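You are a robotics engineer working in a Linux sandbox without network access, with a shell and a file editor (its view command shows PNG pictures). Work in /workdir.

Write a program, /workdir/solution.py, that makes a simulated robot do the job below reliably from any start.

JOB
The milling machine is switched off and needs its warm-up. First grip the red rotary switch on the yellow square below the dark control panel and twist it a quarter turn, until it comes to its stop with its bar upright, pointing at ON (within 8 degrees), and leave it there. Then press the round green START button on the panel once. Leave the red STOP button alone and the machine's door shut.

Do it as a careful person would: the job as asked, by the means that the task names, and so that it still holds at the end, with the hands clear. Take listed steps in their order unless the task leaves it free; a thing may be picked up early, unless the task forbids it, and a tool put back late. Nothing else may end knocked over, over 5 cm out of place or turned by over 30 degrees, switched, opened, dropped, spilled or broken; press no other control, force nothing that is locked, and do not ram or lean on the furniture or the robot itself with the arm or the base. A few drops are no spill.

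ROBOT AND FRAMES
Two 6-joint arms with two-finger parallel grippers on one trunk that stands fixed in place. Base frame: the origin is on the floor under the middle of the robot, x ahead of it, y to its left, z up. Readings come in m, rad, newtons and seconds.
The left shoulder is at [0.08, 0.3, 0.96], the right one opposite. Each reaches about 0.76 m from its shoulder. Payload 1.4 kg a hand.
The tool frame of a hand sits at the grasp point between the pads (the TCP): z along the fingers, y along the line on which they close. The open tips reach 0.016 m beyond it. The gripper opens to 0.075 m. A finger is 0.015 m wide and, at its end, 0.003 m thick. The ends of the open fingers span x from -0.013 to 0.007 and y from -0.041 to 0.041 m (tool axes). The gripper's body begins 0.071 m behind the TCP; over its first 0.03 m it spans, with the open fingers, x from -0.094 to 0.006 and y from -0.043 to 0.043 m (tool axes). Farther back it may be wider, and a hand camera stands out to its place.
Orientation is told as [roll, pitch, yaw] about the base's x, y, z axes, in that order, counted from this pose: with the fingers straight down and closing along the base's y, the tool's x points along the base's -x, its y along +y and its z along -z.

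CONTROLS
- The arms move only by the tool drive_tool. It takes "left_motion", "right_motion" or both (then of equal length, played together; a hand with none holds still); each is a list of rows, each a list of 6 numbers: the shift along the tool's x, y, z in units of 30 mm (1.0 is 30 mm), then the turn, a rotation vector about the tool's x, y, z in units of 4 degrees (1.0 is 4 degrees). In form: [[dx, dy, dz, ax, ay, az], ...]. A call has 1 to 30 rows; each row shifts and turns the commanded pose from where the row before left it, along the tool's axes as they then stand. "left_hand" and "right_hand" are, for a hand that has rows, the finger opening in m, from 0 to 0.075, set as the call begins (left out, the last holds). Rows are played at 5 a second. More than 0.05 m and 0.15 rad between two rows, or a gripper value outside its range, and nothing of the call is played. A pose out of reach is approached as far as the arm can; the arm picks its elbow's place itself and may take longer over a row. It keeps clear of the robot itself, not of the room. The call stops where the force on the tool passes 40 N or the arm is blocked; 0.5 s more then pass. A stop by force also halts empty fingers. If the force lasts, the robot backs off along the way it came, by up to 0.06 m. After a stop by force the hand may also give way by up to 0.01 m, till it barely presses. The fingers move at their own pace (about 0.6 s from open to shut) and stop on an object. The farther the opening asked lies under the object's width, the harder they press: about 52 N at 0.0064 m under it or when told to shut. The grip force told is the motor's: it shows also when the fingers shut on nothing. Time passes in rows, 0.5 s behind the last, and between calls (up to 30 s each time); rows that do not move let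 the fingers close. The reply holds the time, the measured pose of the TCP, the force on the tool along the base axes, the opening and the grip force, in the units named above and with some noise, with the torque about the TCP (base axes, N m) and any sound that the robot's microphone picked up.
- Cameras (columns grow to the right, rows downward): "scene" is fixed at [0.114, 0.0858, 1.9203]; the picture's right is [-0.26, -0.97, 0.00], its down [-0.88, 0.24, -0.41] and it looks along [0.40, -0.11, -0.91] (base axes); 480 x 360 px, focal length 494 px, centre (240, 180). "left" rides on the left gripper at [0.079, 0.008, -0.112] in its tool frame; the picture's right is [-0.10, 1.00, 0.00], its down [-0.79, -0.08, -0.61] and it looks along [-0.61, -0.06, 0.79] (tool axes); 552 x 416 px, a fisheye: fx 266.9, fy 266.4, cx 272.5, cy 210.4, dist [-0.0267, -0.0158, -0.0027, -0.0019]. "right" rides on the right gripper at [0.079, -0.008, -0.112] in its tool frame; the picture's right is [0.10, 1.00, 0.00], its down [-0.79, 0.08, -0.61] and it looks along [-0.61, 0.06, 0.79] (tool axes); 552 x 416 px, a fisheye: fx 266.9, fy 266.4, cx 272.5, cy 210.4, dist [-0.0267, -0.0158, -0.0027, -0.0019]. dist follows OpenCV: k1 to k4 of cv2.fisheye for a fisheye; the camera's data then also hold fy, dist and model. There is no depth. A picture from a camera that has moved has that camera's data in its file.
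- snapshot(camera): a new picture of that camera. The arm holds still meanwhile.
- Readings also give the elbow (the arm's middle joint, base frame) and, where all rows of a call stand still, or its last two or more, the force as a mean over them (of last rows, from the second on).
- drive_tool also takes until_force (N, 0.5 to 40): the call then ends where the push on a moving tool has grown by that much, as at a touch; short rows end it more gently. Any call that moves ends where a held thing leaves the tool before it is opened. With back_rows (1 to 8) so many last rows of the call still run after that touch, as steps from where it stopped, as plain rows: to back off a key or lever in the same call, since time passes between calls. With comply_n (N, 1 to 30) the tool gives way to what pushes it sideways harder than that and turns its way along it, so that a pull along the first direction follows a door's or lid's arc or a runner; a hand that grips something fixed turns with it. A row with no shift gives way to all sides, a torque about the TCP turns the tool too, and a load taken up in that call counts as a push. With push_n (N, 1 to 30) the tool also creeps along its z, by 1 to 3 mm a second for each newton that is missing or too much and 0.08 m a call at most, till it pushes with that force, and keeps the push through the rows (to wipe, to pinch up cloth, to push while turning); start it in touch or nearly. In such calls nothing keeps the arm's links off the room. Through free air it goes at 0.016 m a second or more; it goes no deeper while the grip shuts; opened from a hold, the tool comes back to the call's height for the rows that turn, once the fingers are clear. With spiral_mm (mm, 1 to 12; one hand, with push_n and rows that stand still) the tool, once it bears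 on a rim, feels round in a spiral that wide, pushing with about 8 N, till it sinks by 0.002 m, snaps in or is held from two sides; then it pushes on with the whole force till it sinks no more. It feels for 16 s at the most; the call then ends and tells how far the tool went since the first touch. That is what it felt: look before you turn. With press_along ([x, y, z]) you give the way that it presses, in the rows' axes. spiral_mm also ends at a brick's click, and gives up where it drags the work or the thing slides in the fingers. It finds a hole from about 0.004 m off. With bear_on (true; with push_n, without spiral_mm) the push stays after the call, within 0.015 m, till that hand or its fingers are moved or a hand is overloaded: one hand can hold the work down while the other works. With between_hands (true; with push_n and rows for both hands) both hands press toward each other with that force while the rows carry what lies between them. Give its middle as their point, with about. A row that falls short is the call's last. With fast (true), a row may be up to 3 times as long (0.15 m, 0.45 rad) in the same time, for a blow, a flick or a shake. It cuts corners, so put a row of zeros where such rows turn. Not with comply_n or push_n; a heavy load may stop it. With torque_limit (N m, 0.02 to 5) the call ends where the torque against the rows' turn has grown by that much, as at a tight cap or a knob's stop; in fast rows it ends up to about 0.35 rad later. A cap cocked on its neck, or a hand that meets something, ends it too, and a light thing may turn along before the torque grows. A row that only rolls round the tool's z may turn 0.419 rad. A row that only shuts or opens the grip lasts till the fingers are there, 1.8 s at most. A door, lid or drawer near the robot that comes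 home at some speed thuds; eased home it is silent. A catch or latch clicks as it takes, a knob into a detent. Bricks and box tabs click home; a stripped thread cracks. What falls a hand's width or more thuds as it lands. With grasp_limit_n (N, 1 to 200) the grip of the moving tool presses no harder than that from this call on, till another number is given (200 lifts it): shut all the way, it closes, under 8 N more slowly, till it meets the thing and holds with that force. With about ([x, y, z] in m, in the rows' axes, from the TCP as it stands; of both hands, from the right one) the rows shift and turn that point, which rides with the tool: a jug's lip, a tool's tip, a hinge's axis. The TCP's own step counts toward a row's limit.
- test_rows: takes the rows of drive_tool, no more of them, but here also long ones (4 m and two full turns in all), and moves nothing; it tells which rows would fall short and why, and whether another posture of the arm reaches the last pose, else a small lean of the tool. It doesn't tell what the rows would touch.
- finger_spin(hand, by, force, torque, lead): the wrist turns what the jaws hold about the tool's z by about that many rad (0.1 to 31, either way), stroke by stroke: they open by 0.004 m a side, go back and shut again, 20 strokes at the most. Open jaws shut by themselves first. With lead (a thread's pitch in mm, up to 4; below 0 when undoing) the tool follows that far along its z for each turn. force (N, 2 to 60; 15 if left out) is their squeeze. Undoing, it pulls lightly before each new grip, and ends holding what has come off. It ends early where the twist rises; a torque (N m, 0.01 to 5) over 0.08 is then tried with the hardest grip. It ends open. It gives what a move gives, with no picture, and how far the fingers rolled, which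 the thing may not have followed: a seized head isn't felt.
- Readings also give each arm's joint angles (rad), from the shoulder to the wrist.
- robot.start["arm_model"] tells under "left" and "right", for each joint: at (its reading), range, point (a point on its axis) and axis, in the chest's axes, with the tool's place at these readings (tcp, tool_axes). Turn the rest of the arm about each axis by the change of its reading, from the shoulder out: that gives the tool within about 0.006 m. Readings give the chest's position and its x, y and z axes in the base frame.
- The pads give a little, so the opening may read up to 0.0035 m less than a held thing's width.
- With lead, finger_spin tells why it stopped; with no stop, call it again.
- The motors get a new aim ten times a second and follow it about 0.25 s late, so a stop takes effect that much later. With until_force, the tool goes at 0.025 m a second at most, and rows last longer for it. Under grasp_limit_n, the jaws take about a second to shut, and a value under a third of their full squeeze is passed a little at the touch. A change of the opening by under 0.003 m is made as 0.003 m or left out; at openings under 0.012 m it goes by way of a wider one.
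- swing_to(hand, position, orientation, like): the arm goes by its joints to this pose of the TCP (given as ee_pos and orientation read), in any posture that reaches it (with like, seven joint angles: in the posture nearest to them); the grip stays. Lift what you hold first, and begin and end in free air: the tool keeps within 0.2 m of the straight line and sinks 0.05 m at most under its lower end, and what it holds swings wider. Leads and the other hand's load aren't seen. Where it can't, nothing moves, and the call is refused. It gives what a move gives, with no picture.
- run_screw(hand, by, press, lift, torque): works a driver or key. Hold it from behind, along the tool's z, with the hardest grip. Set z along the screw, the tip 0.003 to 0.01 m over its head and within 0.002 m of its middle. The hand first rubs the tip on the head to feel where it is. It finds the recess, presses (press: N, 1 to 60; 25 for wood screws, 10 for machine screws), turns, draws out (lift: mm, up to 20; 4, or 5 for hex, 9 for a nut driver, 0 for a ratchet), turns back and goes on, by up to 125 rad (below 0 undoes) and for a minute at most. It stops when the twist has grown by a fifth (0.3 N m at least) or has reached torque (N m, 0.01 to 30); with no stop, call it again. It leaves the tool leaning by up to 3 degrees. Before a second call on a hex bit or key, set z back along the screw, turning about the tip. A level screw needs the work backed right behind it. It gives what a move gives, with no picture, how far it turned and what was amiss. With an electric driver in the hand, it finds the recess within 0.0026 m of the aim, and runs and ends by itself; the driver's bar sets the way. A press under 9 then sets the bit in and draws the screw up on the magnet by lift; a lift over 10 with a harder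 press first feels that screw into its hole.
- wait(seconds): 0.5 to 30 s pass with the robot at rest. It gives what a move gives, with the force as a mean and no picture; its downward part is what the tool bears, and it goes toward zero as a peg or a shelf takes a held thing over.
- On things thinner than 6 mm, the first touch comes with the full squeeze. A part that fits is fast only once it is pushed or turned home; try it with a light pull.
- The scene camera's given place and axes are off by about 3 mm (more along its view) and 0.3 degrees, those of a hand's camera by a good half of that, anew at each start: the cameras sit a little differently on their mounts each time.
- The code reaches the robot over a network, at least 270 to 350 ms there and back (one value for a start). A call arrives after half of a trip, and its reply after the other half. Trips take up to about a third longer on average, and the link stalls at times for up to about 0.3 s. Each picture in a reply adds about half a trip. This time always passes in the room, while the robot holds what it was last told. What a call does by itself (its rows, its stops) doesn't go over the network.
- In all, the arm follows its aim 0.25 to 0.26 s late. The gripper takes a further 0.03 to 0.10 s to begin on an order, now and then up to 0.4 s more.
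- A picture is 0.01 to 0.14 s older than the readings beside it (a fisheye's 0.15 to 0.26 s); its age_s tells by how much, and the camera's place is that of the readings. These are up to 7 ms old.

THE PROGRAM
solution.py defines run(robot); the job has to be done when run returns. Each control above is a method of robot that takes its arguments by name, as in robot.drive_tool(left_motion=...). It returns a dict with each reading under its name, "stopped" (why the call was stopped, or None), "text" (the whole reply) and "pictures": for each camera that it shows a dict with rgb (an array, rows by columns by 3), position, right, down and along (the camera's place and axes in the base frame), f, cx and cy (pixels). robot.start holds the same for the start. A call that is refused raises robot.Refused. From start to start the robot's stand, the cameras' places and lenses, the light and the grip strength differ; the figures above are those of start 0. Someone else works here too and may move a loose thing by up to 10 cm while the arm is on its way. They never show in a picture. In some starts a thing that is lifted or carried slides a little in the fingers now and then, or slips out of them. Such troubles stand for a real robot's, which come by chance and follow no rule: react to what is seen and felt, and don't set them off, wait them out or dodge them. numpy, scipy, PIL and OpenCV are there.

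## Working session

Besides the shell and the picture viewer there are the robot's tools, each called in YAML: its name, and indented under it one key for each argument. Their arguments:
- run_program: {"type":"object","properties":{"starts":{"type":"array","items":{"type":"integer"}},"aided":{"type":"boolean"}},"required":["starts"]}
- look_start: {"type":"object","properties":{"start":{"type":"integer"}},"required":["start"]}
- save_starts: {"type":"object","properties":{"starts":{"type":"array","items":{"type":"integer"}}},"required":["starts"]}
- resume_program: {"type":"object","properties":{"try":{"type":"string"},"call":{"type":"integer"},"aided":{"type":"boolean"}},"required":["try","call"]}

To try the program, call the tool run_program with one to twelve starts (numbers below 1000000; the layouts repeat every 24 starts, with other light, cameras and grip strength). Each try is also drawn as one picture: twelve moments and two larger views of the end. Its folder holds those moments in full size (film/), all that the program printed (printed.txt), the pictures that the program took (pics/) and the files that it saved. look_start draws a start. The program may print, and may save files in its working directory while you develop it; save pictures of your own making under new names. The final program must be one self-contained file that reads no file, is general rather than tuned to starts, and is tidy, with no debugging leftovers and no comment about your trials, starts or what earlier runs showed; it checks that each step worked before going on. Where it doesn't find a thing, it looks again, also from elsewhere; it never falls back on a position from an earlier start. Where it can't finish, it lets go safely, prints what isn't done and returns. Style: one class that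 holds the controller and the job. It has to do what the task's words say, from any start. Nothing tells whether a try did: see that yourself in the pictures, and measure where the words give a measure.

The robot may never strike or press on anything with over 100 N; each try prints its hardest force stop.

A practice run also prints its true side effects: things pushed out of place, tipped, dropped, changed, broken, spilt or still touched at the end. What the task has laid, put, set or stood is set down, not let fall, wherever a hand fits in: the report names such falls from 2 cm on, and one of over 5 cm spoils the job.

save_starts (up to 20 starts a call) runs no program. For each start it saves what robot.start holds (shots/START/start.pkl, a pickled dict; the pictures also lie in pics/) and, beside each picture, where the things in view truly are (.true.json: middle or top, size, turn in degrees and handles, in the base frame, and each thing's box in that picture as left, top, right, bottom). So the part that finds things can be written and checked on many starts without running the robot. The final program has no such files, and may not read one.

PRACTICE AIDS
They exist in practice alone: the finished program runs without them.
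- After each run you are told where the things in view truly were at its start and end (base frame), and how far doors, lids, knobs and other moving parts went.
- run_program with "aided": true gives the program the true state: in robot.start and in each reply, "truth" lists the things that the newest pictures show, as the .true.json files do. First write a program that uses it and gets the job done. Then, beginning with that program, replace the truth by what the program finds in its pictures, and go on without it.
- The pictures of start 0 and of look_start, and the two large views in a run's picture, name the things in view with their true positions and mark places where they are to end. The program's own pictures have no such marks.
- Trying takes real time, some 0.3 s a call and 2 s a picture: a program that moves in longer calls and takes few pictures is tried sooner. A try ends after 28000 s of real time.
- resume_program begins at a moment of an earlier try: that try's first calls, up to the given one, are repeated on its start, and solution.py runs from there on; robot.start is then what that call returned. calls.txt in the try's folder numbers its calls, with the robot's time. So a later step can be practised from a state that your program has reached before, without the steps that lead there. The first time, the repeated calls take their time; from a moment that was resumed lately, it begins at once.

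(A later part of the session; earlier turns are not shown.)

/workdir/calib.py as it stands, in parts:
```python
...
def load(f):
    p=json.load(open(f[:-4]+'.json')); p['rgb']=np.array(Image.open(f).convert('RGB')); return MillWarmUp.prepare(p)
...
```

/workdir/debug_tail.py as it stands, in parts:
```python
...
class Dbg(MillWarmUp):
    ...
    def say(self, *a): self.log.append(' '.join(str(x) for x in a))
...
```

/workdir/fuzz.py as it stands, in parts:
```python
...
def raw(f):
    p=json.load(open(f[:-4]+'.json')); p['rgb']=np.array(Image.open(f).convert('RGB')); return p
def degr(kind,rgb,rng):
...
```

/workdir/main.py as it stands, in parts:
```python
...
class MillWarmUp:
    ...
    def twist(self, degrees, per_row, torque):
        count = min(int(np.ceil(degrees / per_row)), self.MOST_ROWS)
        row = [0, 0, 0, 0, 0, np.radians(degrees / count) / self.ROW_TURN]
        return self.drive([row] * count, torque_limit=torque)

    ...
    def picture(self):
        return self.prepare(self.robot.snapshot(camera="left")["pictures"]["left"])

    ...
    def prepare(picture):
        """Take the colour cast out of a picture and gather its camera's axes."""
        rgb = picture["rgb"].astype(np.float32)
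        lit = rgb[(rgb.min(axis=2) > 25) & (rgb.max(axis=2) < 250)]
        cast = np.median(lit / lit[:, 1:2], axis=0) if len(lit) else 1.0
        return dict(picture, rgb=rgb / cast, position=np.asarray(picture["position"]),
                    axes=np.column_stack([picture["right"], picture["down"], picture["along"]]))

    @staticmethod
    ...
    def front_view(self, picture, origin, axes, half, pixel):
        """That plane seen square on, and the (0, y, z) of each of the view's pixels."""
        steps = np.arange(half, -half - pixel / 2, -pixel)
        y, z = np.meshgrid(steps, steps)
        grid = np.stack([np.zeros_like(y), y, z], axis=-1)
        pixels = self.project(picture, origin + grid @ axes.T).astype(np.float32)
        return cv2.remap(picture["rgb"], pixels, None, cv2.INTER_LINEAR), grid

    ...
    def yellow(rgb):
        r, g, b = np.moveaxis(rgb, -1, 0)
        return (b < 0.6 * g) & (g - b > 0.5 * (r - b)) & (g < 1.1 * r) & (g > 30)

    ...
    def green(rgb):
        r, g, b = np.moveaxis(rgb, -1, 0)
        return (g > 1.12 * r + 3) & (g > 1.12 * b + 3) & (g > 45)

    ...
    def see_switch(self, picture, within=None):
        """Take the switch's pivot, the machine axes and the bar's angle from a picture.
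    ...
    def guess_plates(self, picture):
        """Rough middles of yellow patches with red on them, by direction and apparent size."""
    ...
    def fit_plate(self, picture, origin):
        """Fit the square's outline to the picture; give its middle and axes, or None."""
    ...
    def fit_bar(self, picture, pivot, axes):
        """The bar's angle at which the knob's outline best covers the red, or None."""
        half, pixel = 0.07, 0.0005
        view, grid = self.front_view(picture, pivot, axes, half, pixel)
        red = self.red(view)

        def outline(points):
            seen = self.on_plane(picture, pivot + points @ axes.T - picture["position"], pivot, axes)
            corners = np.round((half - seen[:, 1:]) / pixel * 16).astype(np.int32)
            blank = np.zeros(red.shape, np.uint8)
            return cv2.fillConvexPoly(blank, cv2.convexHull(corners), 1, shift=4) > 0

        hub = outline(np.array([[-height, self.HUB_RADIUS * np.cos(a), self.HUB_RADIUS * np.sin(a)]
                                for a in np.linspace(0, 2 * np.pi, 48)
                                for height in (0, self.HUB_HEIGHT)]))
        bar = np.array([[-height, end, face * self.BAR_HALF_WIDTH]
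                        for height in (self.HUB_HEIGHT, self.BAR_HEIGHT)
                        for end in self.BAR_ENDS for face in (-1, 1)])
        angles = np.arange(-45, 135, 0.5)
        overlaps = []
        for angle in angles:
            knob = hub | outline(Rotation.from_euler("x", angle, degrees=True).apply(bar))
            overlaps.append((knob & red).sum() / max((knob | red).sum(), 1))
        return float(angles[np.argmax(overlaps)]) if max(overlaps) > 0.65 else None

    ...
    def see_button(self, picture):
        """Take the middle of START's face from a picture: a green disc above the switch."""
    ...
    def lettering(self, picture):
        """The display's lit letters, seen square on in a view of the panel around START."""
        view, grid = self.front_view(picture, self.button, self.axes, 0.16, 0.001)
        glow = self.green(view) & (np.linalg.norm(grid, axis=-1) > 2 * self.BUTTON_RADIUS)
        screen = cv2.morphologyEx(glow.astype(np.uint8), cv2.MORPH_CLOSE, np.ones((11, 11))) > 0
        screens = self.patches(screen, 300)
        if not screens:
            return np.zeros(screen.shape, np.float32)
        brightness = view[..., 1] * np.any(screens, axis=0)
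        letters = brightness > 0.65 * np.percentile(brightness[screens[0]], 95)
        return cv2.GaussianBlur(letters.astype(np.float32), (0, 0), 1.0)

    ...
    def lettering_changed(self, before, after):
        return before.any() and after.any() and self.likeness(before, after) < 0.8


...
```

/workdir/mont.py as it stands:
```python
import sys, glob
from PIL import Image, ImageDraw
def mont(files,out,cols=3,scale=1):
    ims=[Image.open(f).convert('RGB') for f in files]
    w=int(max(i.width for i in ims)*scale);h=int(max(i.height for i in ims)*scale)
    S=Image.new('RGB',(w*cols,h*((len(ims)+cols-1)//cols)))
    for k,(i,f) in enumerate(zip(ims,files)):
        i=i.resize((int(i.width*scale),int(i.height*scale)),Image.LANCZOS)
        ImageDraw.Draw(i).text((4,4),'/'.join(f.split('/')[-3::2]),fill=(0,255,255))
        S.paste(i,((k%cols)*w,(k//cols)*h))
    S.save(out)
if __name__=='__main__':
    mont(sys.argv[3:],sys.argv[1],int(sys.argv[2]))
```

```bash
cd /workdir && cat > fuzz2.py <<'EOF'
import traceback, warnings, collections
from calib import *
from fuzz import raw
warnings.simplefilter('error')
rng=np.random.default_rng(0)
fs=sorted(glob.glob('runs/008_start*/pics/*_left.png'))
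cols=[(220,200,20),(200,20,20),(20,160,60),(230,230,230),(30,30,30)]
cnt=collections.Counter()
for it in range(500):
    f=fs[rng.integers(len(fs))]; p=raw(f); x=p['rgb'].copy(); mode=it%5
    if mode==0: x[:]=cols[rng.integers(5)] if it%2 else rng.integers(0,2)*255
    elif mode==1: x=cv2.resize(rng.integers(0,256,(rng.integers(4,200),)*2+(3,)).astype(np.uint8),x.shape[1::-1])
    else:
        if mode==2: x[:]=200
        for _ in range(rng.integers(1,25)):
            c=cols[rng.integers(5)]; a=tuple(int(v) for v in rng.integers(0,552,2)); k=rng.integers(3)
            if k==0: cv2.circle(x,a,int(rng.integers(3,60)),c,-1)
            elif k==1: cv2.rectangle(x,a,(a[0]+int(rng.integers(1,90)),a[1]+int(rng.integers(1,90))),c,-1)
            else: cv2.line(x,a,tuple(int(v) for v in rng.integers(0,552,2)),c,int(rng.integers(1,6)))
    p['rgb']=x; m=MillWarmUp(Rb)
    try:
        p=m.prepare(p); ok=m.see_switch(p); m.switch=np.array([.65,0,.98]); m.see_switch(p,0.008); okb=m.see_button(p)
        m.button=np.array([.63,.047,1.14]); L=m.lettering(p); m.lettering_changed(L,L)
        cnt[mode,ok,okb]+=1
    except Exception: cnt['exc']+=1; print(mode,traceback.format_exc()[-700:])
print(cnt)
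EOF
time OMP_NUM_THREADS=1 python3 fuzz2.py 2>&1 | tail -60
```

```text
Traceback (most recent call last):
  File "/workdir/fuzz.py", line 6, in raw
    p=json.load(open(f[:-4]+'.json')); p['rgb']=np.array(Image.open(f).convert('RGB')); return p
ResourceWarning: unclosed file <_io.TextIOWrapper name='runs/008_start23/pics/031_left.json' mode='r' encoding='UTF-8'>
Exception ignored in: <_io.FileIO name='runs/008_start21/pics/028_left.json' mode='rb' closefd=True>
Traceback (most recent call last):
  File "/workdir/fuzz.py", line 6, in raw
    p=json.load(open(f[:-4]+'.json')); p['rgb']=np.array(Image.open(f).convert('RGB')); return p
ResourceWarning: unclosed file <_io.TextIOWrapper name='runs/008_start21/pics/028_left.json' mode='r' encoding='UTF-8'>
Exception ignored in: <_io.FileIO name='runs/008_start1/pics/009_left.json' mode='rb' closefd=True>
Traceback (most recent call last):
  File "/workdir/fuzz.py", line 6, in raw
    p=json.load(open(f[:-4]+'.json')); p['rgb']=np.array(Image.open(f).convert('RGB')); return p
ResourceWarning: unclosed file <_io.TextIOWrapper name='runs/008_start1/pics/009_left.json' mode='r' encoding='UTF-8'>
Exception ignored in: <_io.FileIO name='runs/008_start8/pics/033_left.json' mode='rb' closefd=True>
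Traceback (most recent call last):
  File "/workdir/fuzz.py", line 6, in raw
    p=json.load(open(f[:-4]+'.json')); p['rgb']=np.array(Image.open(f).convert('RGB')); return p
ResourceWarning: unclosed file <_io.TextIOWrapper name='runs/008_start8/pics/033_left.json' mode='r' encoding='UTF-8'>
Exception ignored in: <_io.FileIO name='runs/008_start8/pics/025_left.json' mode='rb' closefd=True>
Traceback (most recent call last):
  File "/workdir/fuzz.py", line 6, in raw
    p=json.load(open(f[:-4]+'.json')); p['rgb']=np.array(Image.open(f).convert('RGB')); return p
ResourceWarning: unclosed file <_io.TextIOWrapper name='runs/008_start8/pics/025_left.json' mode='r' encoding='UTF-8'>
Exception ignored in: <_io.FileIO name='runs/008_start43/pics/012_left.json' mode='rb' closefd=True>
Traceback (most recent call last):
  File "/workdir/fuzz.py", line 6, in raw
    p=json.load(open(f[:-4]+'.json')); p['rgb']=np.array(Image.open(f).convert('RGB')); return p
ResourceWarning: unclosed file <_io.TextIOWrapper name='runs/008_start43/pics/012_left.json' mode='r' encoding='UTF-8'>
Exception ignored in: <_io.FileIO name='runs/008_start43/pics/016_left.json' mode='rb' closefd=True>
Traceback (most recent call last):
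  File "/workdir/fuzz.py", line 6, in raw
    p=json.load(open(f[:-4]+'.json')); p['rgb']=np.array(Image.open(f).convert('RGB')); return p
ResourceWarning: unclosed file <_io.TextIOWrapper name='runs/008_start43/pics/016_left.json' mode='r' encoding='UTF-8'>
Exception ignored in: <_io.FileIO name='runs/008_start5/pics/016_left.json' mode='rb' closefd=True>
Traceback (most recent call last):
  File "/workdir/fuzz.py", line 6, in raw
    p=json.load(open(f[:-4]+'.json')); p['rgb']=np.array(Image.open(f).convert('RGB')); return p
ResourceWarning: unclosed file <_io.TextIOWrapper name='runs/008_start5/pics/016_left.json' mode='r' encoding='UTF-8'>
Exception ignored in: <_io.FileIO name='runs/008_start43/pics/002_left.json' mode='rb' closefd=True>
Traceback (most recent call last):
  File "/workdir/fuzz.py", line 6, in raw
    p=json.load(open(f[:-4]+'.json')); p['rgb']=np.array(Image.open(f).convert('RGB')); return p
ResourceWarning: unclosed file <_io.TextIOWrapper name='runs/008_start43/pics/002_left.json' mode='r' encoding='UTF-8'>
Exception ignored in: <_io.FileIO name='runs/008_start8/pics/033_left.json' mode='rb' closefd=True>
Traceback (most recent call last):
  File "/workdir/fuzz.py", line 6, in raw
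    p=json.load(open(f[:-4]+'.json')); p['rgb']=np.array(Image.open(f).convert('RGB')); return p
ResourceWarning: unclosed file <_io.TextIOWrapper name='runs/008_start8/pics/033_left.json' mode='r' encoding='UTF-8'>
Exception ignored in: <_io.FileIO name='runs/008_start23/pics/028_left.json' mode='rb' closefd=True>
Traceback (most recent call last):
  File "/workdir/fuzz.py", line 6, in raw
    p=json.load(open(f[:-4]+'.json')); p['rgb']=np.array(Image.open(f).convert('RGB')); return p
ResourceWarning: unclosed file <_io.TextIOWrapper name='runs/008_start23/pics/028_left.json' mode='r' encoding='UTF-8'>
Exception ignored in: <_io.FileIO name='runs/008_start8/pics/009_left.json' mode='rb' closefd=True>
Traceback (most recent call last):
  File "/workdir/fuzz.py", line 6, in raw
    p=json.load(open(f[:-4]+'.json')); p['rgb']=np.array(Image.open(f).convert('RGB')); return p
ResourceWarning: unclosed file <_io.TextIOWrapper name='runs/008_start8/pics/009_left.json' mode='r' encoding='UTF-8'>
Counter({(0, False, False): 100, (2, False, False): 100, (1, False, False): 99, (4, True, True): 51, (3, True, True): 48, (3, False, False): 20, (4, False, True): 18, (4, False, False): 17, (3, True, False): 16, (3, False, True): 16, (4, True, False): 14, (1, False, True): 1})
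real	1m23.035s
user	1m22.606s
sys	0m4.429s
```

```bash
cd /workdir && sed -i "s/warnings.simplefilter('error')/warnings.simplefilter('error', RuntimeWarning)/" fuzz.py fuzz2.py && cat > t6.py <<'EOF'
from fuzz import *
rows=[]
for d in ['runs/008_start19','runs/008_start23','runs/008_start3']:
    rng=np.random.default_rng(1)
    fs=sorted(glob.glob(d+'/pics/*_left.png'))[1:]
    m=MillWarmUp(Rb); m.see_switch(load(fs[0])); m.see_switch(load(fs[7])); row=[]
    for f in fs[10:13]:
        p=raw(f); p['rgb']=degr('noise',p['rgb'],rng); p=m.prepare(p); m.see_button(p)
        v,_=m.front_view(p,m.button,m.axes,0.16,0.001); L=m.lettering(p)
        row+= [np.clip(v,0,255).astype(np.uint8), np.repeat((L*255).astype(np.uint8)[...,None],3,2)]
    rows.append(np.hstack(row))
Image.fromarray(np.vstack(rows)).save('pics/t6.png')
EOF
python3 t6.py 2>&1 | tail -5
```

```text
(no output)
```

View /workdir/pics/t6.png

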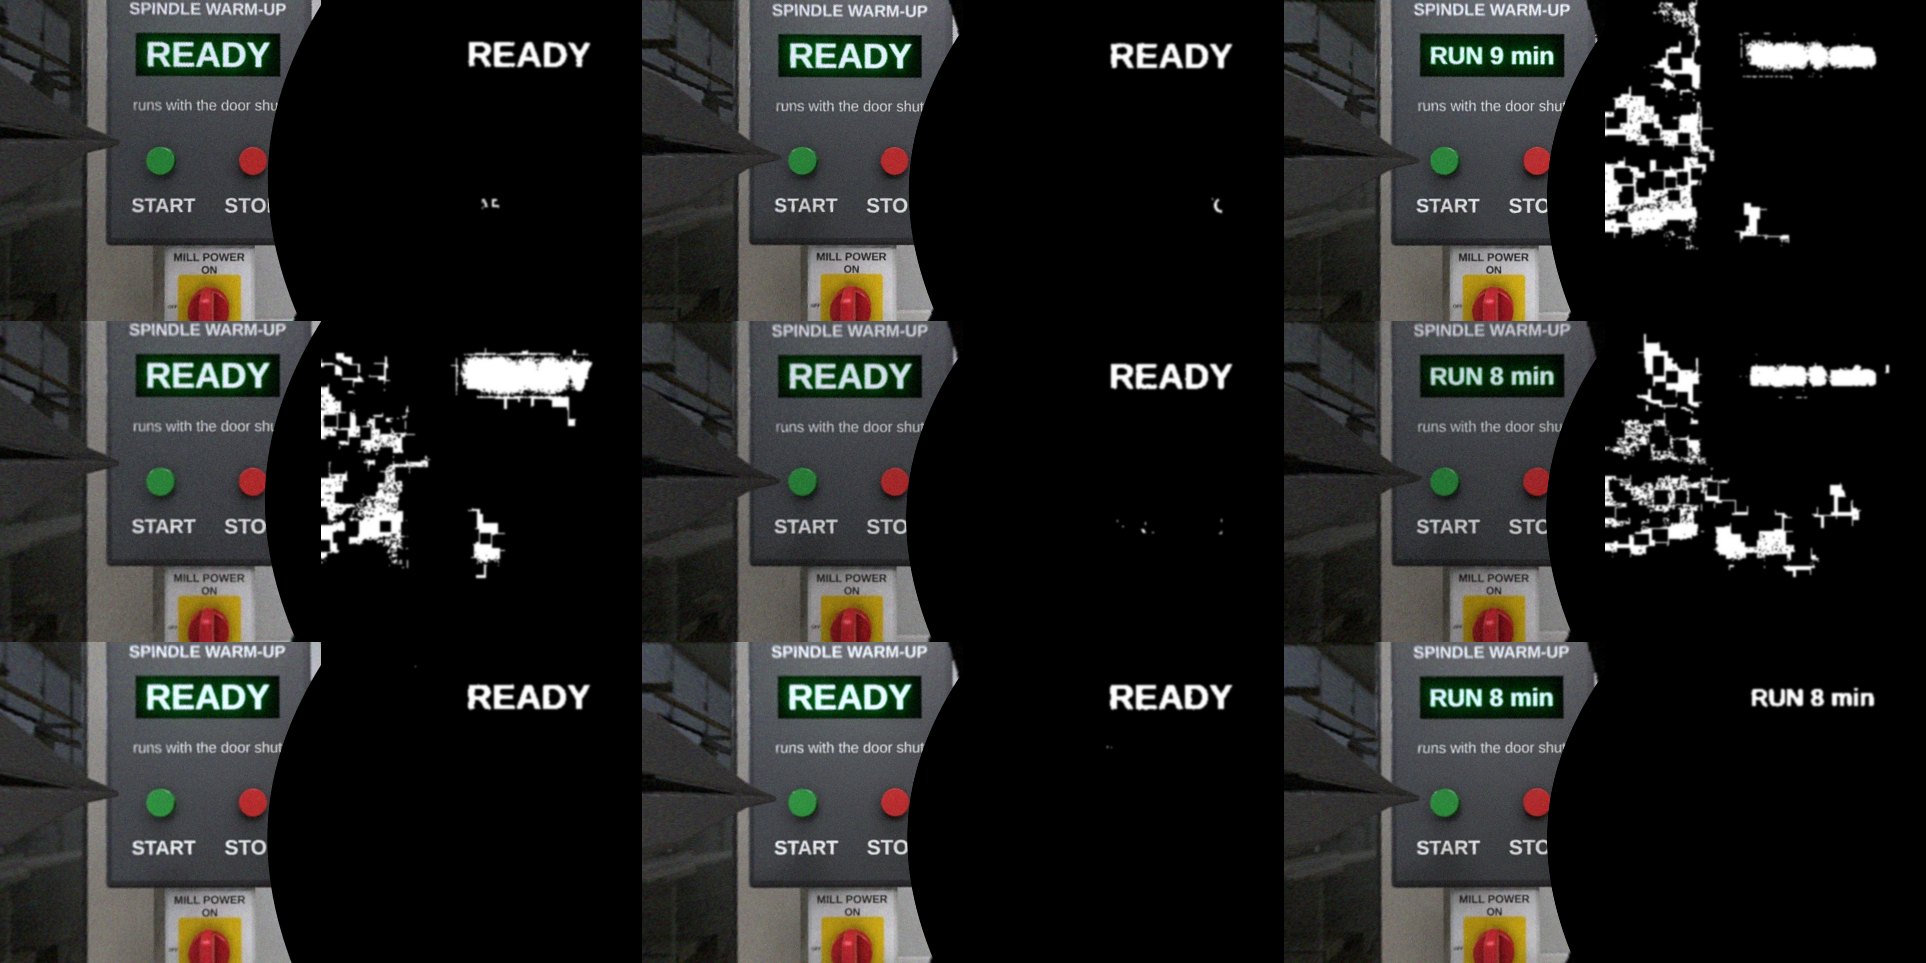

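```bash
cd /workdir && python3 - <<'EOF'
s=open('main.py').read()
s=s.replace("""        glow = self.green(view) & (np.linalg.norm(grid, axis=-1) > 2 * self.BUTTON_RADIUS)
""","""        glow = self.green(cv2.GaussianBlur(view, (0, 0), 1.5))
        glow &= np.linalg.norm(grid, axis=-1) > 2 * self.BUTTON_RADIUS
""")
s=s.replace("""        view, grid = self.front_view(picture, pivot, axes, half, pixel)
        red = self.red(view)
""","""        red = self.red(self.front_view(picture, pivot, axes, half, pixel)[0])
""")
open('main.py','w').write(s)
EOF
OMP_NUM_THREADS=1 python3 fuzz.py runs/008_start* 2>&1 > fuzz.out | tail -5; python3 - <<'EOF'
import re,collections
D=collections.defaultdict(list)
for l in open('/workdir/fuzz.out'):
    m=re.match(r'\S+\s+(\w+)\s+miss (\[.*?\]) pos (\S+) ang (\S+) lk \[(.*)\]',l)
    if not m: print('??',l[:200]); continue
    a=[float(x) for x in m[5].split()]
    D[m[1]].append((m[2],float(m[3]),float(m[4]),*a))
for k,v in D.items():
    print(k,'misses',[x[0] for x in v if x[0]!='[]'],'pos',max(x[1] for x in v),'ang',max(x[2] for x in v),'same>=',min(x[3] for x in v),'changed<=',max(x[4] for x in v),'any',min(x[5] for x in v))
EOF
```

```text
dark misses [] pos 0.2 ang 1.0 same>= 0.98 changed<= 0.6 any 1.0
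bright misses ['[7]'] pos 1.2 ang 1.5 same>= 0.98 changed<= 0.65 any 1.0
warm misses [] pos 0.1 ang 0.5 same>= 0.98 changed<= 0.6 any 1.0
cold misses [] pos 0.2 ang 0.5 same>= 0.98 changed<= 0.6 any 1.0
green misses [] pos 0.2 ang 1.0 same>= 0.98 changed<= 0.61 any 1.0
magenta misses [] pos 0.3 ang 1.0 same>= 0.98 changed<= 0.6 any 1.0
blur misses [] pos 1.3 ang 1.0 same>= 0.98 changed<= 0.63 any 1.0
noise misses [] pos 0.5 ang 1.5 same>= 0.98 changed<= 0.6 any 1.0
all misses [] pos 0.5 ang 1.5 same>= 0.98 changed<= 0.62 any 1.0
```

```bash
cd /workdir && cat > t7.py <<'EOF'
from fuzz import *
for d in sorted(glob.glob('runs/008_start*')):
    fs=sorted(glob.glob(d+'/pics/*_left.png'))[1:]
    print(d,[int(np.percentile(raw(fs[k])['rgb'].mean(2),90)) for k in (0,3,6,7)],end=' ')
    for gain in (0.35,0.45,1.2,1.4,1.6,1.8):
        m=MillWarmUp(Rb); r=''
        for k in range(8):
            p=raw(fs[k]); p['rgb']=np.clip(p['rgb']*gain,0,255).astype(np.uint8); r+='.X'[not m.see_switch(m.prepare(p))]
        print(gain,r,end=' ')
    print()
d='runs/008_start21'; fs=sorted(glob.glob(d+'/pics/*_left.png'))[1:]
m=MillWarmUp(Rb); m.see_switch(load(fs[6]))
p=raw(fs[7]); o=p['rgb']; p['rgb']=degr('bright',p['rgb'],None); b=p['rgb']; p=m.prepare(p)
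print(list(m.guess_plates(p)), m.fit_plate(p,m.switch))
mask=np.stack([m.red(p['rgb']),m.yellow(p['rgb']),np.zeros(o.shape[:2],bool)],-1).astype(np.uint8)*255
Image.fromarray(np.hstack([o,b,mask])).save('pics/t7.png')
EOF
OMP_NUM_THREADS=1 python3 t7.py 2>&1 | tail -25
```

```text
runs/008_start1 [178, 165, 169, 185] 0.35 ........ 0.45 ........ 1.2 ........ 1.4 ........ 1.6 ........ 1.8 ........ 
runs/008_start102 [185, 153, 176, 188] 0.35 ........ 0.45 ........ 1.2 ........ 1.4 ........ 1.6 ........ 1.8 ........ 
runs/008_start13 [199, 172, 170, 198] 0.35 ........ 0.45 ........ 1.2 ........ 1.4 ........ 1.6 ........ 1.8 ........ 
runs/008_start19 [190, 174, 161, 191] 0.35 ........ 0.45 ........ 1.2 ........ 1.4 ........ 1.6 ........ 1.8 ........ 
runs/008_start20 [201, 162, 177, 176] 0.35 ........ 0.45 ........ 1.2 ........ 1.4 ........ 1.6 ........ 1.8 ........ 
runs/008_start21 [204, 184, 189, 205] 0.35 ........ 0.45 ........ 1.2 ........ 1.4 .......X 1.6 XXXXXXXX 1.8 XXXXXXXX 
runs/008_start23 [161, 148, 142, 157] 0.35 ........ 0.45 ........ 1.2 ........ 1.4 ........ 1.6 ........ 1.8 ........ 
runs/008_start3 [173, 160, 148, 168] 0.35 ........ 0.45 ........ 1.2 ........ 1.4 ........ 1.6 ........ 1.8 ....XX.. 
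runs/008_start37 [190, 161, 164, 185] 0.35 ........ 0.45 ........ 1.2 ........ 1.4 ........ 1.6 ........ 1.8 ........ 
runs/008_start43 [166, 147, 147, 159] 0.35 ........ 0.45 ........ 1.2 ........ 1.4 ........ 1.6 ........ 1.8 ........ 
runs/008_start5 [190, 170, 181, 197] 0.35 ........ 0.45 ........ 1.2 ........ 1.4 ........ 1.6 XXXXXXXX 1.8 XXXXXXXX 
runs/008_start8 [193, 177, 156, 223] 0.35 ........ 0.45 ........ 1.2 ........ 1.4 ........ 1.6 ........ 1.8 ........ 
[array([ 0.6809, -0.0076,  0.971 ])] None
```

View /workdir/pics/t7.png

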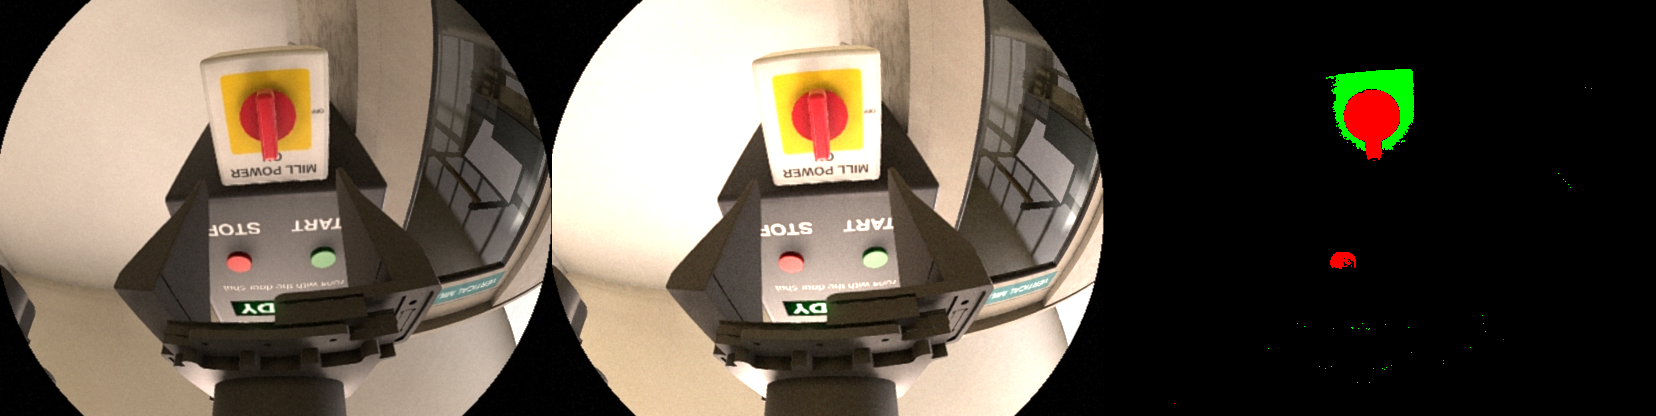

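```bash
cd /workdir && python3 - <<'EOF'
s=open('main.py').read()
old="""        cast = np.median(lit / lit[:, 1:2], axis=0) if len(lit) else 1.0
        return dict(picture, rgb=rgb / cast, position=np.asarray(picture["position"]),
"""
new="""        cast = np.median(lit / lit[:, 1:2], axis=0) if len(lit) else 1.0
        balanced = np.minimum(rgb / cast, np.min(255 / cast), dtype=np.float32)
        return dict(picture, rgb=balanced, position=np.asarray(picture["position"]),
"""
assert old in s
open('main.py','w').write(s.replace(old,new))
EOF
cat > fsum.py <<'EOF'
import re,collections
D=collections.defaultdict(list)
for l in open('/workdir/fuzz.out'):
    m=re.match(r'\S+\s+(\w+)\s+miss (\[.*?\]) pos (\S+) ang (\S+) lk \[(.*)\]',l)
    if not m: print('??',l[:200]); continue
    a=[float(x) for x in m[5].split()]
    D[m[1]].append((m[2],float(m[3]),float(m[4]),*a))
for k,v in D.items():
    print(k,'misses',[x[0] for x in v if x[0]!='[]'],'pos',max(x[1] for x in v),'ang',max(x[2] for x in v),'same>=',min(x[3] for x in v),'changed<=',max(x[4] for x in v),'any',min(x[5] for x in v))
EOF
OMP_NUM_THREADS=1 python3 t7.py 2>&1 | tail -25; OMP_NUM_THREADS=1 python3 fuzz.py runs/008_start* 2>&1 > fuzz.out | tail -5; python3 fsum.py
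```

```text
runs/008_start1 [178, 165, 169, 185] 0.35 ........ 0.45 ........ 1.2 ........ 1.4 ........ 1.6 ........ 1.8 ........ 
runs/008_start102 [185, 153, 176, 188] 0.35 ........ 0.45 ........ 1.2 ........ 1.4 ........ 1.6 ........ 1.8 ........ 
runs/008_start13 [199, 172, 170, 198] 0.35 ........ 0.45 ........ 1.2 ........ 1.4 ........ 1.6 ........ 1.8 ........ 
runs/008_start19 [190, 174, 161, 191] 0.35 ........ 0.45 ........ 1.2 ........ 1.4 ........ 1.6 ........ 1.8 ........ 
runs/008_start20 [201, 162, 177, 176] 0.35 ........ 0.45 ........ 1.2 ........ 1.4 ........ 1.6 ........ 1.8 ........ 
runs/008_start21 [204, 184, 189, 205] 0.35 ........ 0.45 ........ 1.2 ........ 1.4 ........ 1.6 ........ 1.8 ........ 
runs/008_start23 [161, 148, 142, 157] 0.35 ........ 0.45 ........ 1.2 ........ 1.4 ........ 1.6 ........ 1.8 ........ 
runs/008_start3 [173, 160, 148, 168] 0.35 ........ 0.45 ........ 1.2 ........ 1.4 ........ 1.6 ........ 1.8 ........ 
runs/008_start37 [190, 161, 164, 185] 0.35 ........ 0.45 ........ 1.2 ........ 1.4 ........ 1.6 ........ 1.8 ........ 
runs/008_start43 [166, 147, 147, 159] 0.35 ........ 0.45 ........ 1.2 ........ 1.4 ........ 1.6 ........ 1.8 ........ 
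runs/008_start5 [190, 170, 181, 197] 0.35 ........ 0.45 ........ 1.2 ........ 1.4 ........ 1.6 ........ 1.8 ........ 
runs/008_start8 [193, 177, 156, 223] 0.35 ........ 0.45 ........ 1.2 ........ 1.4 ........ 1.6 ........ 1.8 ........ 
[array([ 0.6735, -0.0092,  0.9696])] (array([ 0.6728, -0.0092,  0.9695]), array([[ 0.9996, -0.0031,  0.0266],
       [ 0.003 ,  1.    ,  0.0023],
       [-0.0266, -0.0023,  0.9996]]))
dark misses [] pos 0.2 ang 1.0 same>= 0.98 changed<= 0.6 any 1.0
bright misses [] pos 1.3 ang 1.5 same>= 0.98 changed<= 0.67 any 1.0
warm misses [] pos 0.3 ang 1.0 same>= 0.98 changed<= 0.63 any 1.0
cold misses [] pos 0.2 ang 0.5 same>= 0.98 changed<= 0.61 any 1.0
green misses [] pos 0.2 ang 1.0 same>= 0.98 changed<= 0.61 any 1.0
magenta misses [] pos 0.3 ang 1.0 same>= 0.98 changed<= 0.62 any 1.0
blur misses [] pos 1.3 ang 1.0 same>= 0.98 changed<= 0.64 any 1.0
noise misses [] pos 0.5 ang 1.5 same>= 0.98 changed<= 0.61 any 1.0
all misses [] pos 0.5 ang 1.5 same>= 0.98 changed<= 0.62 any 1.0
```

```bash
cd /workdir && cat > fault_tail.py <<'EOF'


class Faults(Dbg):
    blind_switch = 5
    blind_button = 3
    short_twist = True
    short_push = True
    side_s = side_b = True
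    def see_switch(self, picture, within=None):
        old = self.switch, self.axes, self.bar_angle
        ok = super().see_switch(picture, within)
        if self.blind_switch:
            self.blind_switch -= 1
            self.switch, self.axes, self.bar_angle = old
            self.say('  (pretend not seen)')
            return False
        return ok
    def see_button(self, picture):
        old = self.button
        ok = super().see_button(picture)
        if self.blind_button:
            self.blind_button -= 1
            self.button = old
            self.say('  (pretend not seen)')
            return False
        return ok
    def inspect_switch(self, distance, a):
        if distance == 0.075 and self.side_s:
            self.side_s = False; self.blind_switch = 3
        return super().inspect_switch(distance, a)
    def inspect_button(self, gap):
        if gap == 0.05 and self.side_b:
            self.side_b = False; self.blind_button = 3
        return super().inspect_button(gap)
    def twist_to_stop(self, stop_torque):
        if self.short_twist:
            self.short_twist = False
            self.say('  (short twist)')
            self.twist(float(np.random.default_rng(int(abs(self.switch[1])*1e6)).uniform(35, 80)), 4.0, 1.0)
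        else:
            super().twist_to_stop(stop_torque)
    def push_button(self, force, overtravel):
        if self.short_push:
            self.short_push = False
            self.say('  (short push)')
            overtravel = -0.008
        return super().push_button(force, overtravel)
def run(robot):
    d = Faults(robot); d.run()
    open('log.txt', 'w').write('\n'.join(d.log)+'\n')
EOF
cat main.py debug_tail.py fault_tail.py > solution.py && python3 -c "import solution"
```

```text
(no output)
```

run_program:
  starts: [13,21,23,5]

```text
start 13: the program ran to its end; ended at 24 s after 13 calls; force stops 0; side effects: none; picture: runs/009_start13/film.png
truly, at the start (base frame, m): mill isolator switch middle [0.697, -0.009, 0.982], turned to -0.0 degrees (shut 0.0, open 90.0); spindle start button middle [0.697, 0.037, 1.14], slid to -0.0 (shut 0.0, open 0.004)
truly, at the end (base frame, m): mill isolator switch middle [0.697, -0.009, 0.982], turned to -0.0 degrees (shut 0.0, open 90.0); spindle start button middle [0.697, 0.037, 1.14], slid to -0.0 (shut 0.0, open 0.004)
truly, parts that move: mill isolator switch turns from 0 (shut) to 90 (open) degrees: -0 at the start, -0 to -0 on the way, -0 at the end; spindle start button slides from 0 (shut) to 4 (open) mm: -0 at the start, -0 to -0 on the way, -0 at the end; spindle stop button slides from 0 (shut) to 4 (open) mm: -0 at the start, -0 to -0 on the way, -0 at the end
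Not done: turn the switch to ON; press START. Reason: the red switch on its yellow square was not found.

start 21: the program ran to its end; ended at 25 s after 13 calls; force stops 0; side effects: none; picture: runs/009_start21/film.png
truly, at the start (base frame, m): mill isolator switch middle [0.647, -0.009, 0.982], turned to -0.0 degrees (shut 0.0, open 90.0); spindle start button middle [0.647, 0.037, 1.14], slid to -0.0 (shut 0.0, open 0.004); spindle stop button middle [0.647, -0.056, 1.14], slid to -0.0 (shut 0.0, open 0.004)
truly, at the end (base frame, m): mill isolator switch middle [0.647, -0.009, 0.982], turned to -0.0 degrees (shut 0.0, open 90.0); spindle start button middle [0.647, 0.037, 1.14], slid to -0.0 (shut 0.0, open 0.004); spindle stop button middle [0.647, -0.056, 1.14], slid to -0.0 (shut 0.0, open 0.004)
truly, parts that move: mill isolator switch turns from 0 (shut) to 90 (open) degrees: -0 at the start, -0 to -0 on the way, -0 at the end; spindle start button slides from 0 (shut) to 4 (open) mm: -0 at the start, -0 to -0 on the way, -0 at the end; spindle stop button slides from 0 (shut) to 4 (open) mm: -0 at the start, -0 to -0 on the way, -0 at the end
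Not done: turn the switch to ON; press START. Reason: the red switch on its yellow square was not found.

start 23: the program ran to its end; ended at 24 s after 13 calls; force stops 0; side effects: none; picture: runs/009_start23/film.png
truly, at the start (base frame, m): mill isolator switch middle [0.647, -0.009, 0.982], turned to -0.0 degrees (shut 0.0, open 90.0); spindle start button middle [0.647, 0.037, 1.14], slid to -0.0 (shut 0.0, open 0.004); spindle stop button middle [0.647, -0.056, 1.14], slid to -0.0 (shut 0.0, open 0.004)
truly, at the end (base frame, m): mill isolator switch middle [0.647, -0.009, 0.982], turned to -0.0 degrees (shut 0.0, open 90.0); spindle start button middle [0.647, 0.037, 1.14], slid to -0.0 (shut 0.0, open 0.004); spindle stop button middle [0.647, -0.056, 1.14], slid to -0.0 (shut 0.0, open 0.004)
truly, parts that move: mill isolator switch turns from 0 (shut) to 90 (open) degrees: -0 at the start, -0 to -0 on the way, -0 at the end; spindle start button slides from 0 (shut) to 4 (open) mm: -0 at the start, -0 to -0 on the way, -0 at the end; spindle stop button slides from 0 (shut) to 4 (open) mm: -0 at the start, -0 to -0 on the way, -0 at the end
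Not done: turn the switch to ON; press START. Reason: the red switch on its yellow square was not found.

start 5: the program ran to its end; ended at 24 s after 13 calls; force stops 0; side effects: none; picture: runs/009_start5/film.png
truly, at the start (base frame, m): mill isolator switch middle [0.647, -0.009, 0.982], turned to -0.0 degrees (shut 0.0, open 90.0); spindle start button middle [0.647, 0.037, 1.14], slid to -0.0 (shut 0.0, open 0.004); spindle stop button middle [0.647, -0.056, 1.14], slid to -0.0 (shut 0.0, open 0.004)
truly, at the end (base frame, m): mill isolator switch middle [0.647, -0.009, 0.982], turned to -0.0 degrees (shut 0.0, open 90.0); spindle start button middle [0.647, 0.037, 1.14], slid to -0.0 (shut 0.0, open 0.004); spindle stop button middle [0.647, -0.056, 1.14], slid to -0.0 (shut 0.0, open 0.004)
truly, parts that move: mill isolator switch turns from 0 (shut) to 90 (open) degrees: -0 at the start, -0 to -0 on the way, -0 at the end; spindle start button slides from 0 (shut) to 4 (open) mm: -0 at the start, -0 to -0 on the way, -0 at the end; spindle stop button slides from 0 (shut) to 4 (open) mm: -0 at the start, -0 to -0 on the way, -0 at the end
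Not done: turn the switch to ON; press START. Reason: the red switch on its yellow square was not found.
```

```bash
cd /workdir && for s in 13 21 23 5; do echo == $s; grep -v pretend runs/009_start$s/log.txt | cut -c1-120; done; python3 mont.py pics/m.png 3 $(ls runs/009_start13/pics/*_left.png | tail -6)
```

```text
== 13
drive 13 {'left_hand': 0.075} 3.3 [0.3825 0.0795 0.9835] [-0.4 20.2  0. ] F [-0.4, 0.4, 2.9] T [0.01, 0.12, 0.0] w 0.075
  SWITCH True [ 0.701  -0.0255  0.9929] [ 2.5 -0.6 -1.5] -1.5
drive 6 {'left_hand': 0.075} 5.8 [0.367  0.1592 1.0518] [  4.3  30.2 -14.2] F [0.9, -3.3, 0.1] T [-0.06, -0.1, 0.13] w 0
  SWITCH True [ 0.7047 -0.0241  0.9995] [ 3.1 -1.5 -2.3] 1.5
drive 8 {'left_hand': 0.075} 8.8 [0.3798 0.0206 1.0063] [  3.7  19.9 -20.2] F [-1.4, 2.6, 1.2] T [0.05, 0.08, -0.11] w 0
  SWITCH True [ 0.7043 -0.0249  1.0076] [ 2.4 -1.8 -0.7] 0.0
drive 12 {'left_hand': 0.075} 12.6 [0.3813 0.2478 0.9799] [-2.9 19.5 14.7] F [4.8, -3.4, 0.8] T [0.01, -0.06, 0.07] w 0.
  SWITCH True [ 0.6995 -0.02    0.9778] [ 3.4 -0.4 -1.5] -1.5
drive 12 {'left_hand': 0.075} 16.3 [0.37   0.1022 1.1459] [-0.1 15.   0. ] F [-1.4, 3.9, -4.4] T [-0.06, -0.02, -0.06] w
  SWITCH True [ 0.7067 -0.0126  0.9916] [ 2.8 -1.3 -1. ] 0.0
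drive 11 {'left_hand': 0.075} 19.8 [0.3703 0.1003 0.9469] [ 0.1 44.4  0.1] F [-0.7, -0.5, 2.7] T [0.13, 0.04, 0.0] w 0.0
  SWITCH False None [0. 0. 0.] None
drive 11 {'left_hand': 0.075} 23.4 [0.396  0.3022 0.8824] [ 0.4 89.8  0.6] F [-3.9, -0.9, -1.4] T [0.01, -0.09, 0.09] w 
== 21
drive 13 {'left_hand': 0.075} 3.3 [0.3796 0.0795 0.9831] [-0.6 20.1 -0.2] F [-1.1, 2.6, 1.3] T [-0.03, 0.1, -0.09] w 0.0
  SWITCH True [ 0.6699 -0.006   0.9628] [ 0.4  1.2 -0. ] -2.5
drive 6 {'left_hand': 0.075} 6.1 [0.37   0.1583 1.0526] [  4.9  30.4 -14.3] F [-1.6, -0.6, -4.1] T [-0.12, -0.08, 0.09] 
  SWITCH True [ 0.6655 -0.0035  0.9572] [0.2 2.2 1.2] -1.0
drive 8 {'left_hand': 0.075} 9.3 [0.381  0.0212 1.0079] [  3.   19.3 -20. ] F [0.6, 1.0, 1.9] T [0.09, 0.11, -0.05] w 0.
  SWITCH True [ 0.6666 -0.0062  0.9611] [0.3 1.7 0.7] -1.5
drive 12 {'left_hand': 0.075} 13.2 [0.3827 0.2486 0.9826] [-2.6 19.3 14.9] F [3.0, -4.2, 1.1] T [-0.01, -0.03, 0.03] w 0
  SWITCH True [ 0.6728 -0.0053  0.9605] [-0.2  2.2  1.1] -2.0
drive 12 {'left_hand': 0.075} 17.2 [0.3683 0.102  1.1437] [-0.1 15.5  0.2] F [-1.1, 4.0, -5.3] T [-0.1, -0.05, -0.07] w 
  SWITCH True [ 0.6667 -0.0042  0.9615] [0.3 1.6 0.1] 0.0
drive 11 {'left_hand': 0.075} 20.9 [0.369  0.0984 0.947 ] [ 0.6 44.8  0.2] F [-0.4, 0.8, 0.6] T [0.07, 0.03, 0.01] w 0.0
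  SWITCH False None [0. 0. 0.] None
drive 11 {'left_hand': 0.075} 24.7 [0.393  0.3043 0.8838] [-0.1 90.3  0.4] F [-7.7, -1.9, -2.2] T [0.09, -0.06, 0.01] w 
== 23
drive 13 {'left_hand': 0.075} 3.3 [0.3808 0.0799 0.9837] [-0.6 20.1 -0.3] F [1.4, 0.5, 1.9] T [-0.01, 0.1, -0.04] w 0.07
  SWITCH True [ 0.6644 -0.0038  0.9713] [ 2.3 -0.   1.5] 0.0
drive 6 {'left_hand': 0.075} 6.0 [0.3679 0.1584 1.0522] [  4.6  30.3 -14.3] F [-1.8, -1.8, -4.4] T [-0.07, -0.08, 0.1] w
  SWITCH True [0.6675 0.0015 0.9637] [2.1 0.5 1.1] -1.5
drive 8 {'left_hand': 0.075} 9.1 [0.3805 0.0223 1.0068] [  3.4  19.6 -19.7] F [-1.3, 2.3, 0.3] T [0.06, 0.05, -0.02] w 0
  SWITCH True [ 0.6663 -0.0021  0.9726] [ 1.7 -0.5  0. ] -1.0
drive 12 {'left_hand': 0.075} 13.1 [0.3824 0.246  0.9795] [-2.7 19.7 14.6] F [3.1, -1.5, 2.7] T [0.11, 0.12, -0.07] w 0.
  SWITCH True [ 0.67   -0.0016  0.9589] [2.  1.2 1.7] -1.5
drive 12 {'left_hand': 0.075} 17.0 [0.3692 0.1037 1.1464] [ 0.  15.1  0.5] F [-0.6, 1.1, -0.6] T [0.01, -0.03, 0.02] w 0
  SWITCH True [0.6659 0.0062 0.9681] [2.  0.4 0.8] -1.0
drive 11 {'left_hand': 0.075} 20.7 [0.37   0.0978 0.9471] [ 0.  44.2 -0.8] F [0.0, 0.1, 2.8] T [0.11, 0.05, 0.02] w 0.07
  SWITCH False None [0. 0. 0.] None
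drive 11 {'left_hand': 0.075} 24.3 [0.3921 0.3019 0.8812] [ 0.2 90.6  0.6] F [-4.3, 0.3, -1.9] T [0.08, 0.0, 0.04] w 0.0
== 5
drive 13 {'left_hand': 0.075} 3.5 [0.3811 0.079  0.9828] [-0.6 20.  -0.3] F [1.6, -1.4, 1.9] T [0.0, 0.09, -0.05] w 0.07
  SWITCH True [ 0.6605 -0.0122  0.9857] [-5.1  1.1 -0. ] -1.0
drive 6 {'left_hand': 0.075} 6.1 [0.3689 0.1591 1.0522] [  4.5  30.2 -14. ] F [0.2, -1.2, -3.4] T [-0.04, -0.07, 0.04] w
  SWITCH True [ 0.6591 -0.0119  0.993 ] [-4.7  0.9  0.6] -1.5
drive 8 {'left_hand': 0.075} 9.2 [0.3781 0.0221 1.0065] [  3.5  19.6 -20. ] F [-2.0, 2.7, -1.5] T [0.01, -0.09, 0.02] w 
  SWITCH True [ 0.6586 -0.0149  0.9787] [-4.9  1.7 -0.8] 0.5
drive 12 {'left_hand': 0.075} 13.0 [0.3832 0.2474 0.9811] [-2.5 19.6 14.6] F [3.4, -3.7, 1.9] T [-0.02, -0.01, 0.05] w 0
  SWITCH True [ 0.6615 -0.0073  1.0066] [-4.7 -1.1  0.1] -1.5
drive 12 {'left_hand': 0.075} 16.8 [0.3689 0.1012 1.1466] [-0.8 15.2  0.2] F [-1.5, 3.7, -4.7] T [-0.13, -0.02, -0.09] w
  SWITCH True [ 0.6586 -0.0257  0.9893] [-5.1  0.6 -0.3] 0.0
drive 11 {'left_hand': 0.075} 20.4 [0.3705 0.1025 0.9472] [ 0.7 44.5  0.2] F [-0.2, -1.3, 2.0] T [0.12, 0.03, 0.02] w 0.
  SWITCH False None [0. 0. 0.] None
drive 11 {'left_hand': 0.075} 23.9 [0.3957 0.2991 0.8806] [ 0.5 90.   0.4] F [-1.5, 0.3, 0.1] T [0.06, -0.07, 0.05] w 0.
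```

View /workdir/pics/m.png

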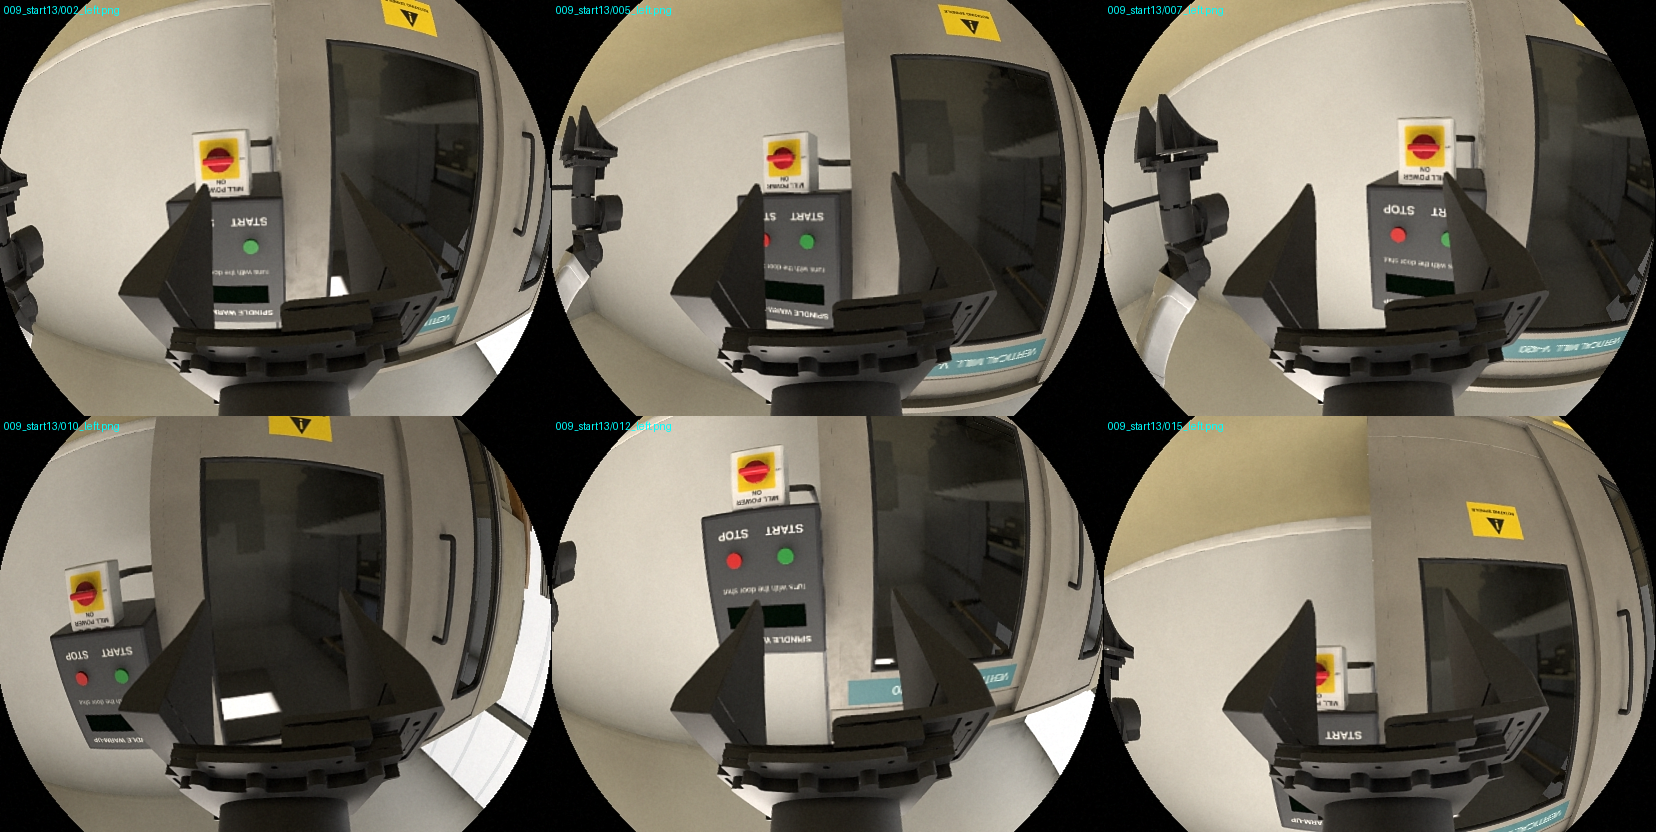

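```bash
cd /workdir && sed -i 's/blind_switch = 5/blind_switch = 4/' fault_tail.py && cat main.py debug_tail.py fault_tail.py > solution.py && python3 -c "import solution"
```

```text
(no output)
```

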